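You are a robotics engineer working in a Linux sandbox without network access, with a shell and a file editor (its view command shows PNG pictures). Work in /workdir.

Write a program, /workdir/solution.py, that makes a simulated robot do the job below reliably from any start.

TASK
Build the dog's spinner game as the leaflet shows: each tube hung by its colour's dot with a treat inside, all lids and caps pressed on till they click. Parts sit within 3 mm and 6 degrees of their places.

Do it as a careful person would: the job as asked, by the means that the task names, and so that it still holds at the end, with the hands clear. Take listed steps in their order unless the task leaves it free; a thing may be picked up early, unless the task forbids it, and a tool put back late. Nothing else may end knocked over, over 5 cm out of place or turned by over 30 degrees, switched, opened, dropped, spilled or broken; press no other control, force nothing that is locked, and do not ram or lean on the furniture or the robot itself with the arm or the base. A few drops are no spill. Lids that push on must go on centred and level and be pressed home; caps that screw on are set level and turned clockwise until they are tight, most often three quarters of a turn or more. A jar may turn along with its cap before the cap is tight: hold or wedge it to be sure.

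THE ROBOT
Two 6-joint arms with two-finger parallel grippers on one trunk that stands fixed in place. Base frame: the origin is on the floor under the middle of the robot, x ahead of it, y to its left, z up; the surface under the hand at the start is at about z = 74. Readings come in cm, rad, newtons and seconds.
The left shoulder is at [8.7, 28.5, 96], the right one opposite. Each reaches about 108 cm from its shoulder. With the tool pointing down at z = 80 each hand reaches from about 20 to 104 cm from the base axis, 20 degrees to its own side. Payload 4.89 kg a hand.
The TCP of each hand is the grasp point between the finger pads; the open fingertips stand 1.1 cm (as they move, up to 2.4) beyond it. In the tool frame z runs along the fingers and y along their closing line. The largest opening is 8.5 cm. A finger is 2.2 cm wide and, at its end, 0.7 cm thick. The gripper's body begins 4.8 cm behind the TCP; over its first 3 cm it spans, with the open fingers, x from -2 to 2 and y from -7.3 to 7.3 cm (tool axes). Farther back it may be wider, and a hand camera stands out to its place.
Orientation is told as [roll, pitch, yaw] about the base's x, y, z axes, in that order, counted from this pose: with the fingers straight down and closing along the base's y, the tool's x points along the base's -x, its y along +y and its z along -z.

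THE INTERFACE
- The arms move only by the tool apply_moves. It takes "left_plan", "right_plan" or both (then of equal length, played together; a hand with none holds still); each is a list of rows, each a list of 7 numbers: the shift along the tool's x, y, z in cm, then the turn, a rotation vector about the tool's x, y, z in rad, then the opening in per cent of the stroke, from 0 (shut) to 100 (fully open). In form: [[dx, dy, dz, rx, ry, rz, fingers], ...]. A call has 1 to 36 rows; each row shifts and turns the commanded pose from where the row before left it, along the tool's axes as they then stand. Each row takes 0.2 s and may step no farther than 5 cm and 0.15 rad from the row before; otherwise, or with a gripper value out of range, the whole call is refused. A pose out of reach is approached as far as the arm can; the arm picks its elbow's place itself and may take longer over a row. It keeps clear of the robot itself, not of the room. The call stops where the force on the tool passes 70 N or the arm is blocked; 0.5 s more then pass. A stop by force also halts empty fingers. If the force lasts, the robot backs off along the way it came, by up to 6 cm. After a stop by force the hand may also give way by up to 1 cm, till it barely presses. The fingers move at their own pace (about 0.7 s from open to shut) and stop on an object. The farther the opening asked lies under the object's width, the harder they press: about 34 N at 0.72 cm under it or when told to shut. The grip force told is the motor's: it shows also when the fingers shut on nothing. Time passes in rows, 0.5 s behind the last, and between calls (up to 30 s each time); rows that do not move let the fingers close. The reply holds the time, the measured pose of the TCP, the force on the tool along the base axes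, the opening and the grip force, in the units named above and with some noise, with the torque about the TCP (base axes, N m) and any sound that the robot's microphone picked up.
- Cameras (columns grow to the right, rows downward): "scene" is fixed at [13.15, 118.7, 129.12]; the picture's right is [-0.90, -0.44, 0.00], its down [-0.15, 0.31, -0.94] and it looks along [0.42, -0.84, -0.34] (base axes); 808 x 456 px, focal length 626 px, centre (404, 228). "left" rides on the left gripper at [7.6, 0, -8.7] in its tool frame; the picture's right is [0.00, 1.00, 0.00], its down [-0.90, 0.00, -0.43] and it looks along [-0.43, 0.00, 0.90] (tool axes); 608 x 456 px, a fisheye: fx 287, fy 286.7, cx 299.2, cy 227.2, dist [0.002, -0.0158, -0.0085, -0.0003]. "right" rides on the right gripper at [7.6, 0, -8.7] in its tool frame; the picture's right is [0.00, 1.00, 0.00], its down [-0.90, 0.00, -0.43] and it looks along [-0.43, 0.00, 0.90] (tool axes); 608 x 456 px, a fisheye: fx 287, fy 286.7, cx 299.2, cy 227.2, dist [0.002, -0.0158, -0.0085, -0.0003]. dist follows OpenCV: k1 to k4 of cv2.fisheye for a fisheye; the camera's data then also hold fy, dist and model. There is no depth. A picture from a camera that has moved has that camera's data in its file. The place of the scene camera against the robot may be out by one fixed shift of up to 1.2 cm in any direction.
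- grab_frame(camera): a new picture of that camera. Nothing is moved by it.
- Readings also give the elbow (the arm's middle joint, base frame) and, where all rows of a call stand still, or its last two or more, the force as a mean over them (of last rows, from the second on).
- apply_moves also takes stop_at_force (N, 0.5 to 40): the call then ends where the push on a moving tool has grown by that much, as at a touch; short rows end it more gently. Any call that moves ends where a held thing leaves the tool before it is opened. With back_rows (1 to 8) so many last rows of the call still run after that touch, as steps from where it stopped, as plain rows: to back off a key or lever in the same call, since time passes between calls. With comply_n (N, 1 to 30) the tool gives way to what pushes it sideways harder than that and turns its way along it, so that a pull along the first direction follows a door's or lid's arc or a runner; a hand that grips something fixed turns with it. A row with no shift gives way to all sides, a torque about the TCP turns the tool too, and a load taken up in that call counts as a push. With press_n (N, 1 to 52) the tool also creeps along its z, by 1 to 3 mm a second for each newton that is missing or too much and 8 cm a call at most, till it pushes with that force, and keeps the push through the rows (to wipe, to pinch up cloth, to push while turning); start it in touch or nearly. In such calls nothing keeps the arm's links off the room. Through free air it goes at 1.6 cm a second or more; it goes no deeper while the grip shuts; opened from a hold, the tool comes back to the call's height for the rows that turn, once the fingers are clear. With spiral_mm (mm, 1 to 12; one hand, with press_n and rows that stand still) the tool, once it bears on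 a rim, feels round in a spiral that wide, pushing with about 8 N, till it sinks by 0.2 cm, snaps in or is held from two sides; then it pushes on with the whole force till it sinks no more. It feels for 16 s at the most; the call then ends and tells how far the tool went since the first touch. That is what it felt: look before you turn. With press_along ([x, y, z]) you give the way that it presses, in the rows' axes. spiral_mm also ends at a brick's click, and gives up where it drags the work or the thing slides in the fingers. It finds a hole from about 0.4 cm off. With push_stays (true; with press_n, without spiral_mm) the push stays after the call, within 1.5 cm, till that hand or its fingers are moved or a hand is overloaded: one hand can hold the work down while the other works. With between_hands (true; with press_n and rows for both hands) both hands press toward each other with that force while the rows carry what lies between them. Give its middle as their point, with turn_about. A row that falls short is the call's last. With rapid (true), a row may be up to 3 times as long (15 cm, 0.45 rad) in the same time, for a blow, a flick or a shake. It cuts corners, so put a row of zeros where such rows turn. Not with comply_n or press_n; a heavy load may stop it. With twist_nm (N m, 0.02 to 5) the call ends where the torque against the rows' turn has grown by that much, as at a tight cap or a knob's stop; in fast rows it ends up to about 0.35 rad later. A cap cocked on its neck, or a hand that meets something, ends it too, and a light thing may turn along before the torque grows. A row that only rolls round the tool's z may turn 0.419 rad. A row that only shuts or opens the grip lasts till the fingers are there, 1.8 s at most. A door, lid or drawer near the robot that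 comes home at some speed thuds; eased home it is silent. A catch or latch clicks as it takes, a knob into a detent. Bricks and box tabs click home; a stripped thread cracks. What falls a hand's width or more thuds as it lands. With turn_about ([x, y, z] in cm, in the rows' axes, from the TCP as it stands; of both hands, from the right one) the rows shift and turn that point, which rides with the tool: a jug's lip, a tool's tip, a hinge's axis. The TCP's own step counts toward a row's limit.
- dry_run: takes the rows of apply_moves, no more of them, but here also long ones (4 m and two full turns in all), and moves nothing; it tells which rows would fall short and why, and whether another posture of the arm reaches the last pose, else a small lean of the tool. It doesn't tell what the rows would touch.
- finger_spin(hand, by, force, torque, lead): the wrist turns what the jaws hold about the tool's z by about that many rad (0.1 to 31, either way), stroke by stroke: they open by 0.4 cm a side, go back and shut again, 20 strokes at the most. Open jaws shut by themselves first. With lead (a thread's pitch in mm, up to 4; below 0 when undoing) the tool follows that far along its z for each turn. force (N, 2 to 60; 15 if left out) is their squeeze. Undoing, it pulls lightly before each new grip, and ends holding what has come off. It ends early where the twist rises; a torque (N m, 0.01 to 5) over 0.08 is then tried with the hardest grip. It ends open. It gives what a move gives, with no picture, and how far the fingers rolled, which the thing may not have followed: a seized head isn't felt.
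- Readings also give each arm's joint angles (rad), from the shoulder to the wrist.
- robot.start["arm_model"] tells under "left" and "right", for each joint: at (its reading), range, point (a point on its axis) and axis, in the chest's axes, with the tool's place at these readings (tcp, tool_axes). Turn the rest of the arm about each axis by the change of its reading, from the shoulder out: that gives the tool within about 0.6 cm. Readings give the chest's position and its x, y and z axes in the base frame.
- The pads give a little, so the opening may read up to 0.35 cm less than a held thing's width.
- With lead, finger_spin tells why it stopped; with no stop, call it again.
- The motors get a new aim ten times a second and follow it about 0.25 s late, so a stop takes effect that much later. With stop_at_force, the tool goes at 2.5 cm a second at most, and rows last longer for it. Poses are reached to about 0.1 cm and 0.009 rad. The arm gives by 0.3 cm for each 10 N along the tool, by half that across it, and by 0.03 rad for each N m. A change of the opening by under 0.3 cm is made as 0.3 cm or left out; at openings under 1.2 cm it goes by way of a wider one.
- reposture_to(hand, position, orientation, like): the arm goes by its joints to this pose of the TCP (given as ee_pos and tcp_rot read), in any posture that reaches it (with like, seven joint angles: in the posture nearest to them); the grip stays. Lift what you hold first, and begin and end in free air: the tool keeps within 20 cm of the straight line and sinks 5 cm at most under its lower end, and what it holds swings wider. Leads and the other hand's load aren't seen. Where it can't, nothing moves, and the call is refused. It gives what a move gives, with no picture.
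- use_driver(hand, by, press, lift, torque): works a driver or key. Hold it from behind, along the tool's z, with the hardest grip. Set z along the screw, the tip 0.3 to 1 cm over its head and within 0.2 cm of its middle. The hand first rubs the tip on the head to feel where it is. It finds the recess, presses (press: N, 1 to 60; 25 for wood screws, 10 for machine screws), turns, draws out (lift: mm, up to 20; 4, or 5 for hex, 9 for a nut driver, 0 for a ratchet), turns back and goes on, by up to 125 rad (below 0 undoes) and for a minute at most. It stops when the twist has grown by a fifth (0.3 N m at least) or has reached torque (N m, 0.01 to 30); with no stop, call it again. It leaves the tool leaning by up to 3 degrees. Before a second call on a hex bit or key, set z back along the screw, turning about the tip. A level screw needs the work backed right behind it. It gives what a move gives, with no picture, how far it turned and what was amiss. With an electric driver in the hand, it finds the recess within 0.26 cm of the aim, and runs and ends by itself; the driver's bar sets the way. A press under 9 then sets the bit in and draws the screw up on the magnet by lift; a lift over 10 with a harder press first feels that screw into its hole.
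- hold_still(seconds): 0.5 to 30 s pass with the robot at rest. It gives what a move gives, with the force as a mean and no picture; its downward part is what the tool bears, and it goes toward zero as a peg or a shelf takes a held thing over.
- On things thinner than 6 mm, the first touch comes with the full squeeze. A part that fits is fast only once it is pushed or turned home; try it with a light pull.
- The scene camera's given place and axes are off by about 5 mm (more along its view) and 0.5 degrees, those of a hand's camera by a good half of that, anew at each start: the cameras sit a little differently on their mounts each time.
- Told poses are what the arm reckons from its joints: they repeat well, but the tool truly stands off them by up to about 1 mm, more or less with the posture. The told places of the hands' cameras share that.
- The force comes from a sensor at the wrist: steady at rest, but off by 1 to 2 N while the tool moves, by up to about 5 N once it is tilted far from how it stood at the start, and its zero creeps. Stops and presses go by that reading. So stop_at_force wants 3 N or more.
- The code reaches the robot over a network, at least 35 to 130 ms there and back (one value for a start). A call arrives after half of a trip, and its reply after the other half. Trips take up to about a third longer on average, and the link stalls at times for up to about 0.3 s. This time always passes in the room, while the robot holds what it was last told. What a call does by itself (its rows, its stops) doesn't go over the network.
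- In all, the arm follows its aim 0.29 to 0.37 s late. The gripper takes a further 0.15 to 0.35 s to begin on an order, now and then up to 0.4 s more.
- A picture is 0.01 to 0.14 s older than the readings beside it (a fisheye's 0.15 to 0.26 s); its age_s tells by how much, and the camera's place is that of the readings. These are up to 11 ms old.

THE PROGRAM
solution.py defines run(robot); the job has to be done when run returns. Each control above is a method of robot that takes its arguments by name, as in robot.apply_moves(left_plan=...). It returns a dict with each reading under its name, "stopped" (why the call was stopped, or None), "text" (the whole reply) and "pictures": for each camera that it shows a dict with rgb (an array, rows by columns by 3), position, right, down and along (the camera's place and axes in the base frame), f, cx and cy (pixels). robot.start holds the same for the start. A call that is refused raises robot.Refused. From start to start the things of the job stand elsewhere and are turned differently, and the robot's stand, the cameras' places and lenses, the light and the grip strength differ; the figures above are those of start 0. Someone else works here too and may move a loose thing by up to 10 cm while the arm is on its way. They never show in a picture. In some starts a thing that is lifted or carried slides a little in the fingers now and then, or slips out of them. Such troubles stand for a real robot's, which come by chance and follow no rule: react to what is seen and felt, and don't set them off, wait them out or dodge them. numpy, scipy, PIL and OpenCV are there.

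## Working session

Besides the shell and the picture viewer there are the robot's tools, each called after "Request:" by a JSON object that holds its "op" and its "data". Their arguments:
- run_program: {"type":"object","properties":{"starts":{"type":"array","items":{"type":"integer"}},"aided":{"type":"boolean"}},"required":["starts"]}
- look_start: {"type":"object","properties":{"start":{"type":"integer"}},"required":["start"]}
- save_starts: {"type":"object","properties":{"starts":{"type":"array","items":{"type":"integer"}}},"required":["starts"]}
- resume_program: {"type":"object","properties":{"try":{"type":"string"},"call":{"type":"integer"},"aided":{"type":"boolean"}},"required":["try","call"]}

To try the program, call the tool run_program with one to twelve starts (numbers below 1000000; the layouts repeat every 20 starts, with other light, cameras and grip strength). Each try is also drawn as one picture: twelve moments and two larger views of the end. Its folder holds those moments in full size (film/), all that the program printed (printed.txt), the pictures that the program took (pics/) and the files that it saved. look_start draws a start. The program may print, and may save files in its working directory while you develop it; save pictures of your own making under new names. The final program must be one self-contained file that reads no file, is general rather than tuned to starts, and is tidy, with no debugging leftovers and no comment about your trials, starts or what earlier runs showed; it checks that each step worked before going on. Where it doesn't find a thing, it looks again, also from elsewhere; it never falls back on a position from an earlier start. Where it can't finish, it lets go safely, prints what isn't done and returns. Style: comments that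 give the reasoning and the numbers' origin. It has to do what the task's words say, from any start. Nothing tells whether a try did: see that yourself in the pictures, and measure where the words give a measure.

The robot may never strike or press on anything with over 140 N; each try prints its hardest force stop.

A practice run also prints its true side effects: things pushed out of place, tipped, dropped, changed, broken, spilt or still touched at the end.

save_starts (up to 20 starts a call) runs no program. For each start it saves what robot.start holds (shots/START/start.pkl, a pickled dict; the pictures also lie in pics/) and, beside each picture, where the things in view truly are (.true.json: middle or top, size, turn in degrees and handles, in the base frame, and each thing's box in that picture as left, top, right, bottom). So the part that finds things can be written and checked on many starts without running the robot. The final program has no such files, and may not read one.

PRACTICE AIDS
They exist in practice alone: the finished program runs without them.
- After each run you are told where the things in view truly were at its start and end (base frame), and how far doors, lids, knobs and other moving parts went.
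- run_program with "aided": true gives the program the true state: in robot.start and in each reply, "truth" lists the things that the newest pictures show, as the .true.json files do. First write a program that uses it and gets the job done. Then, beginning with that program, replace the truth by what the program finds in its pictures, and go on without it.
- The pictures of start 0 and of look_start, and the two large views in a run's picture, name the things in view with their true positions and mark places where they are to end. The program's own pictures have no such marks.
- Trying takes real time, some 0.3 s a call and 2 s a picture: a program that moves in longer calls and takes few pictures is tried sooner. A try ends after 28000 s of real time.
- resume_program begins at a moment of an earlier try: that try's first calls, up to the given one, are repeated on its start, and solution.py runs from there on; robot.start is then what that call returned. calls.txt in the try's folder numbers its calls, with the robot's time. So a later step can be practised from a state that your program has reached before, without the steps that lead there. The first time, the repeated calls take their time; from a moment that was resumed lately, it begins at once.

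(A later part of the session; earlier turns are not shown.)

```bash
cd /workdir && cmp solution.py runs/042_start69/solution.py && echo same && cat > dev/check42.py <<'E'
import numpy as np, cv2, glob
# board (x,y,yaw); posts, tubes (red,yellow,blue), caps: x,y,yaw; lids: x,y  -- as told at the end of run 042
R={
68:((69.9,-10.5,-89),[(69.9,-6.6,91),(69.9,-22.2,-90),(69.9,-14.4,91),(69.7,1.2,-89)],[(69.8,-2.7,91),(69.8,-10.5,-90),(70,-18.2,91)],[(69.9,-14.4,90),(69.7,1.2,-89),(69.9,-22.2,-89),(69.9,-6.6,-89)],[(69.9,-18.2),(69.8,-2.7),(69.8,-10.5)]),
69:((59.6,-8.5,-89),[(59.6,-20.2,91),(59.5,3.1,91),(59.6,-4.6,91),(59.6,-12.4,-89)],[(59.6,-.7,91),(59.6,-8.4,90),(59.6,-16.4,-89)],[(59.5,3.1,91),(59.6,-12.4,-89),(59.6,-4.6,-89),(59.6,-20.2,-89)],[(59.6,-16.4),(59.6,-8.4),(59.5,-.7)]),
70:((74.1,.3,-87),[(73.8,4.2,93),(73.6,12,-87),(74.7,-11.4,-87),(74.3,-3.6,93)],[(73.6,8.1,92),(74.1,.3,-87),(74.6,-7.5,93)],[(74.3,-3.6,-87),(73.8,4.2,93),(73.6,12,92),(74.7,-11.4,93)],[(73.7,8.1),(74.1,.3),(74.5,-7.6)]),
71:((63.6,.5,-85),[(63.2,4.4,95),(64.5,-11.1,-85),(62.7,12.2,94),(63.9,-3.4,-86)],[(63,8.3,94),(63.6,.5,-85),(64.2,-7.2,94)],[(63.2,4.4,95),(64.5,-11.1,94),(63.9,-3.4,94),(62.7,12.2,94)],[(63.6,.5),(64.2,-7.2),(63,8.3)]),
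72:((78.6,7.2,-87),[(77.9,18.9,-87),(78.8,3.2,93),(78.3,11.1,-87),(79.2,-4.5,93)],[(78.1,15.1,94),(78.6,7.1,-87),(78.9,-.7,93)],[(78.8,3.1,93),(78.3,11.1,93),(77.9,18.9,93),(79.2,-4.5,93)],[(78.2,15.1),(79,-.7),(78.5,7.1)]),
73:((62.6,-5.7,-92),[(62.7,-1.8,88),(62.2,-17.4,88),(62.5,-9.6,88),(63,6,88)],[(62.8,2.2,-92),(62.6,-5.8,-92),(62.4,-13.4,88)],[(63,6,88),(62.2,-17.4,-92),(62.7,-1.8,88),(62.5,-9.6,-92)],[(62.6,-5.8),(63.1,2.2)]),
74:((85.2,-.2,100),[(84.5,3.6,-80),(83.2,11.4,-80),(87.1,-11.7,-80),(85.8,-4.1,100)],[(86.5,-7.9,-80),(85.2,-.3,100),(83.9,7.4,-81)],[(84.5,3.6,-80),(83.2,11.4,-80),(85.8,-4.1,-80),(87.1,-11.7,-80)],[(85.1,-.3),(83.8,7.4),(86.4,-7.9)]),
75:((77.3,3.9,-90),[(77.3,15.5,90),(77.3,0,-90),(77.3,7.8,90),(77.4,-7.9,-90)],[(77.2,11.7,91),(77.3,3.9,90),(77.4,-3.9,-89)],[(77.3,.1,-90),(77.3,15.5,90),(77.4,-7.9,-90),(77.3,7.8,90)],[(77.5,11.7),(77.4,-4)]),
76:((70.7,-9.2,-91),[(71,2.4,89),(70.7,-13.2,89),(70.9,-5.3,89),(70.4,-21,89)],[(70.9,-1.5,89),(70.8,-9.3,-91),(70.7,-17.1,88)],[(70.7,-13.2,89),(71,2.4,-91),(70.4,-21,89),(70.9,-5.4,89)],[(70.4,-17.1),(70.8,-9.3)]),
77:((73.6,0,-91),[(73.6,-4,-91),(73.4,-11.7,-91),(73.7,3.9,89),(73.9,11.7,89)],[(73.8,7.7,-92),(73.6,-.1,-91),(73.6,-7.9,89)],[(73.4,-11.7,-92),(73.6,-4,89),(73.7,3.9,-91),(73.9,11.7,-91)],[(73.6,-.1),(73.8,7.7)])}
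for s,(b,P,T,C,L) in R.items():
    u=np.array([np.cos(np.radians(b[2])),np.sin(np.radians(b[2]))]); c=np.array(b[:2])
    d=lambda p,xs:min(np.linalg.norm(np.array(p[:2])-c-x*u) for x in xs)*10
    S=(-11.7,-3.9,3.9,11.7); D=(-7.8,0,7.8)
    print(s,'mm: posts %.1f tubes(by colour) %.1f caps %.1f lids %.1f (%d listed)'%(max(d(p,S) for p in P),max(d(p,[x]) for p,x in zip(T,D)),max(d(p,S) for p in C),max(d(p,D) for p in L),len(L)),'deg',max(abs((p[2]-b[2]+90)%180-90) for p in P+T+C))
ims=[cv2.resize(cv2.imread(sorted(glob.glob(f'/workdir/runs/042_start{s}/film/*'))[-1]),(640,360),interpolation=cv2.INTER_AREA) for s in R]
for s,i in zip(R,ims): cv2.putText(i,str(s),(5,25),0,.8,(0,255,255),2)
ims+=[ims[0]*0]*2
cv2.imwrite('/workdir/v/m.png',np.vstack([np.hstack(ims[k:k+3]) for k in range(0,12,3)]))
E
python3 dev/check42.py
```

```text
same
68 mm: posts 2.0 tubes(by colour) 1.1 caps 2.0 lids 1.7 (3 listed) deg 1
69 mm: posts 2.0 tubes(by colour) 1.7 caps 2.0 lids 1.7 (3 listed) deg 1
70 mm: posts 1.1 tubes(by colour) 0.9 caps 1.1 lids 1.1 (3 listed) deg 1
71 mm: posts 1.3 tubes(by colour) 1.1 caps 1.3 lids 1.1 (3 listed) deg 1
72 mm: posts 1.1 tubes(by colour) 1.5 caps 2.1 lids 1.4 (3 listed) deg 1
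73 mm: posts 0.4 tubes(by colour) 1.3 caps 0.4 lids 2.5 (2 listed) deg 0
74 mm: posts 1.3 tubes(by colour) 1.0 caps 1.3 lids 1.6 (3 listed) deg 1
75 mm: posts 1.4 tubes(by colour) 1.0 caps 1.4 lids 2.0 (2 listed) deg 1
76 mm: posts 1.4 tubes(by colour) 1.7 caps 1.7 lids 1.9 (2 listed) deg 1
77 mm: posts 1.2 tubes(by colour) 1.7 caps 1.2 lids 1.2 (2 listed) deg 1
```

View /workdir/v/m.png

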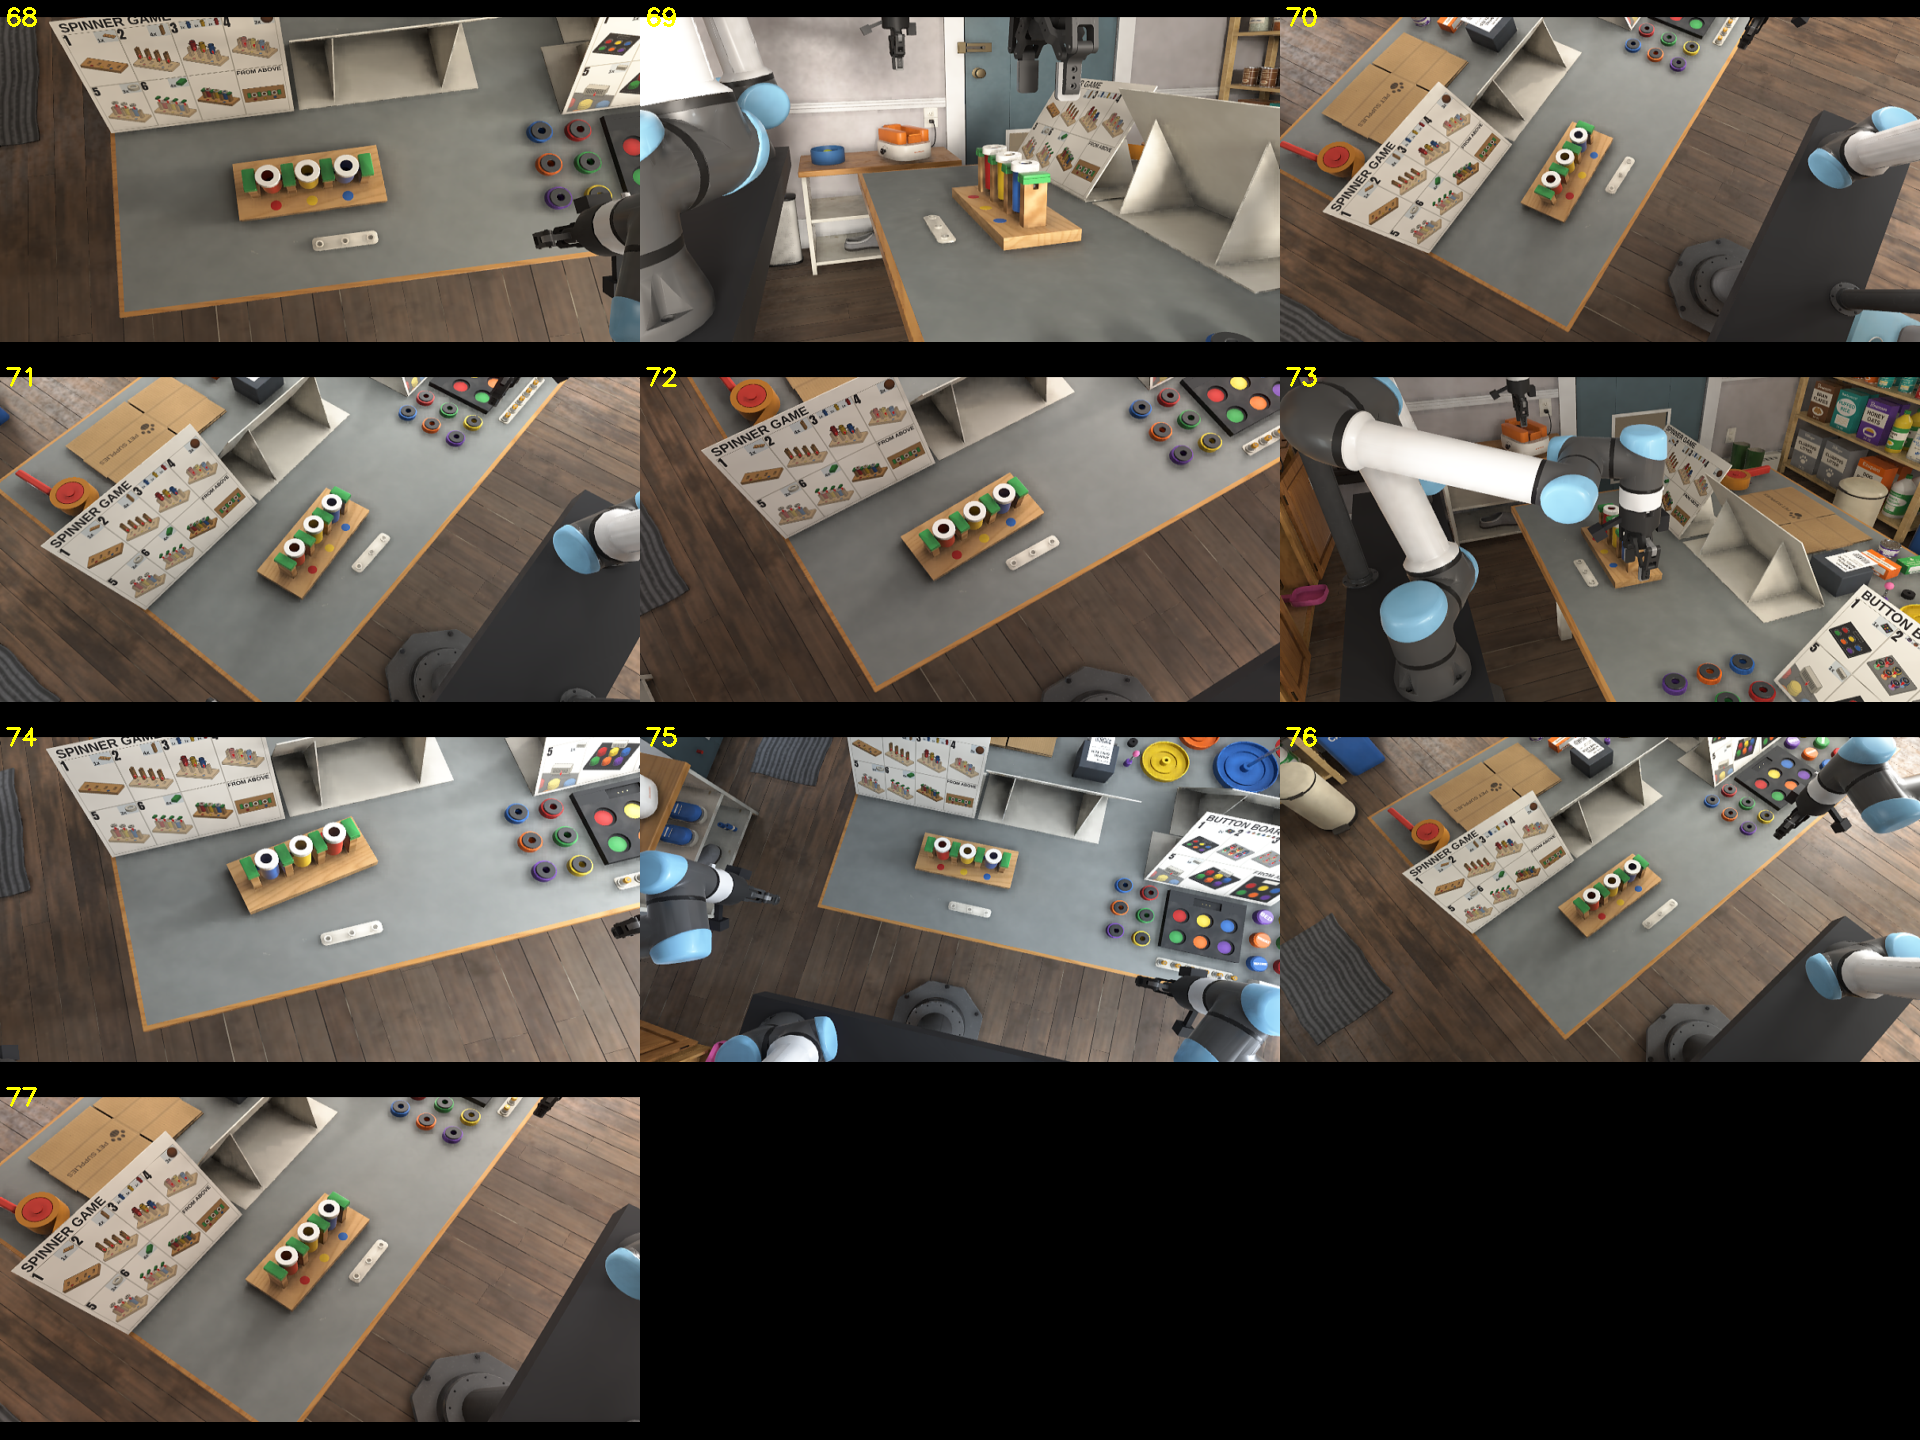

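```bash
cd /workdir && ls runs/042_start73/film; tail -3 runs/042_start73/calls.txt | cut -c1-200; sed -n 1,12p solution.py; grep -nE "open\(|pickle|truth|np\.load|imread|imwrite|print\(" solution.py
```

```text
00_0s.png
01_25s.png
02_64s.png
03_93s.png
04_116s.png
05_171s.png
06_214s.png
07_297s.png
08_372s.png
09_467s.png
10_661s.png
11_724s.png
393 718.1 s grab_frame
394 722.1 s apply_moves
395 723.5 s apply_moves
"""Builds the dog's spinner game in the leaflet's order: posts, tubes, treats, lids, caps.

Lengths are in cm, forces in N and angles in rad unless a name says otherwise. A pose is a
4 x 4 matrix. Every part is found with the hand cameras by fitting the edges of its model to
the pictures, and is measured anew by the arm that handles it just before it is touched.
"""
import contextlib
import functools
import itertools
from dataclasses import dataclass

import cv2
1956:            print(f'A treat slipped over tube {place + 1} and is not seen elsewhere; it is taken to be inside.')
1990:                print('Looking again:', why)
2007:        print('Not done: ' + '; '.join(undone) if undone else 'Done.')
```

View /workdir/runs/042_start73/film.png

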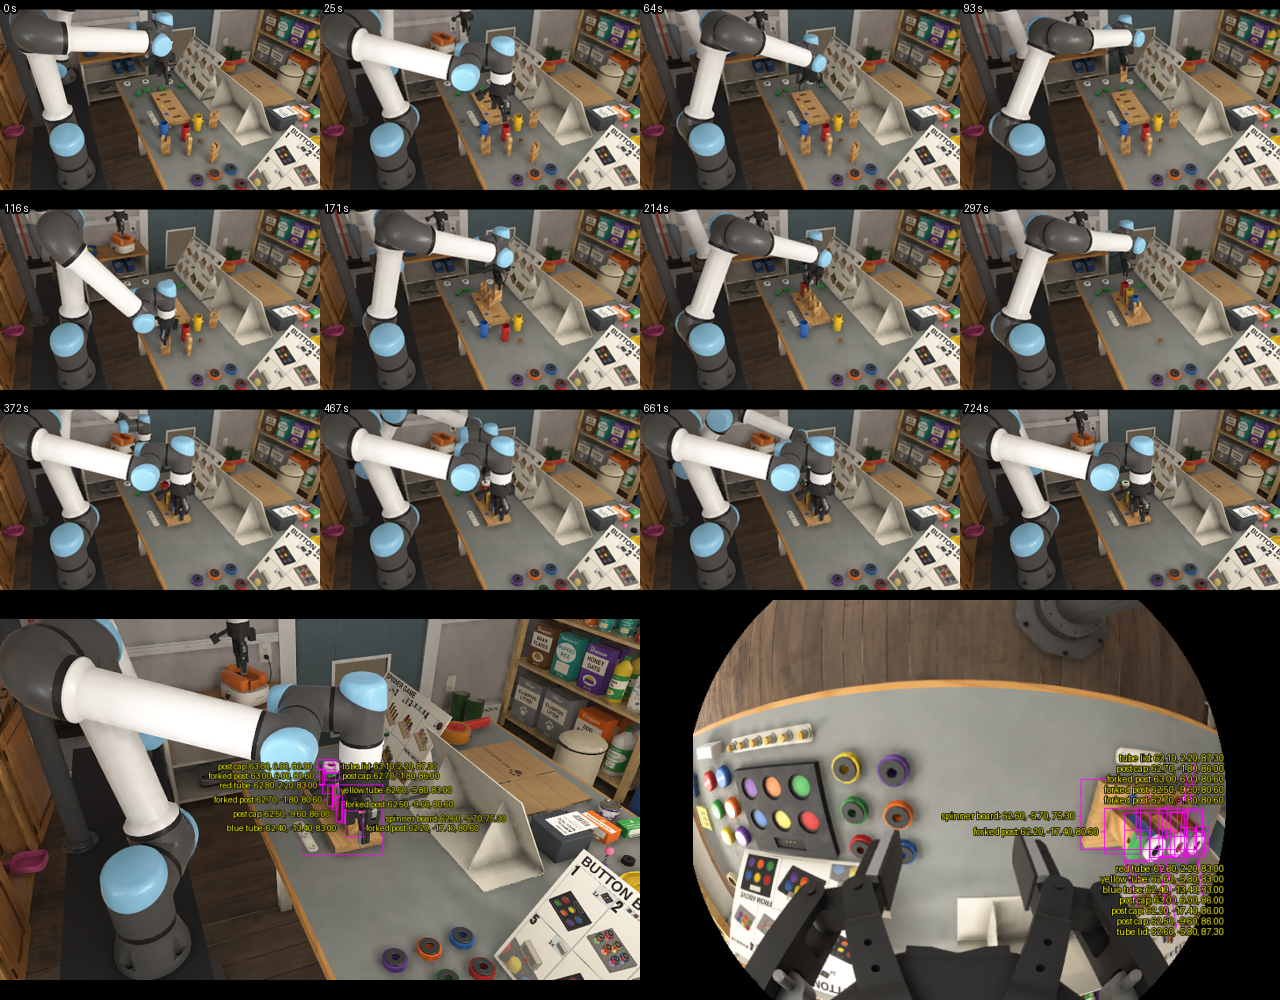

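```bash
cd /workdir && python3 - <<'E'
import glob,os,cv2,numpy as np
ims=[]
for s in (73,75,76,77):
    f=max(glob.glob(f'runs/042_start{s}/pics/*.png'),key=lambda f:int(os.path.basename(f).split('_')[0])); i=cv2.imread(f); cv2.putText(i,str(s),(5,25),0,.8,(0,255,255),2); ims.append(i)
cv2.imwrite('v/m.png',np.vstack([np.hstack(ims[:2]),np.hstack(ims[2:])]))
E
cmp solution.py runs/042_start77/solution.py && echo unchanged
```

```text
unchanged
```

View /workdir/v/m.png

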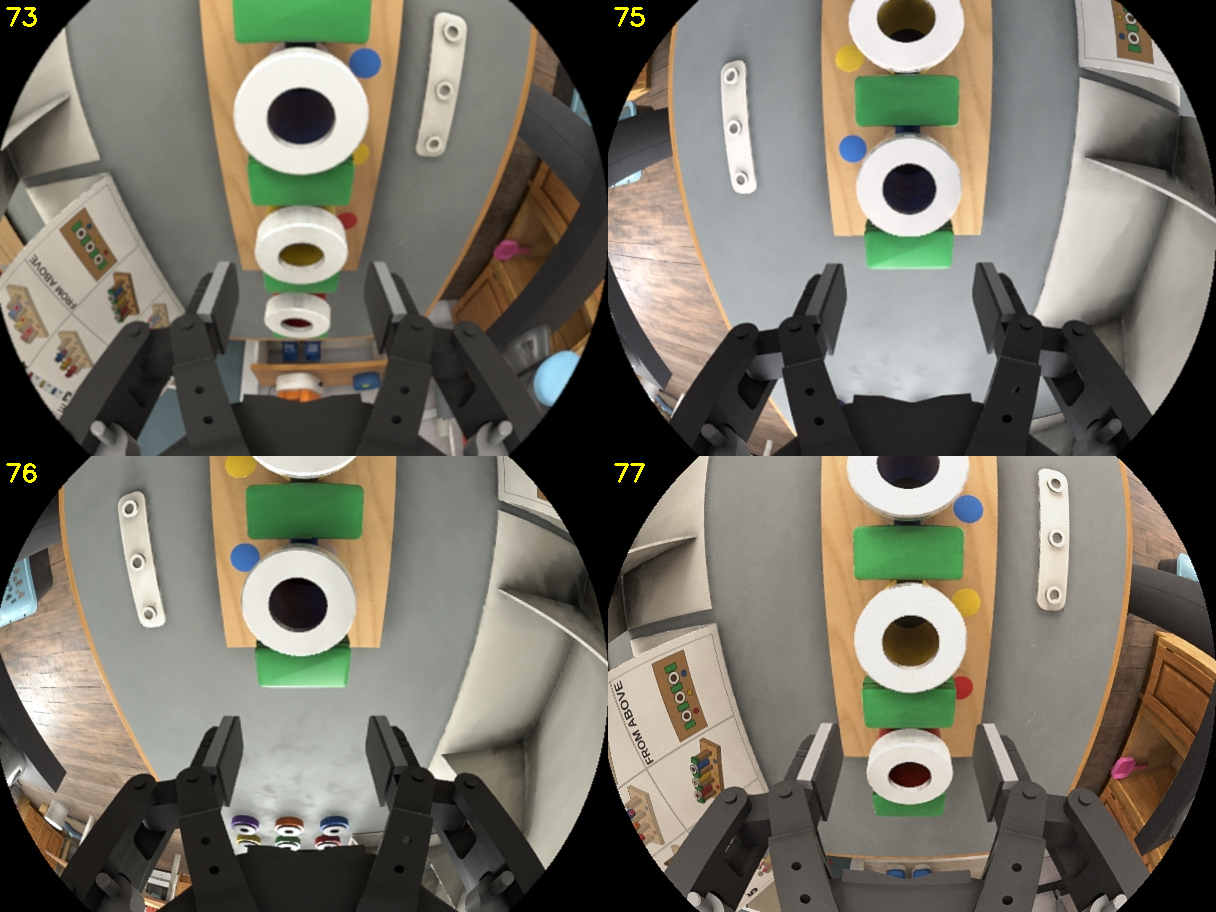

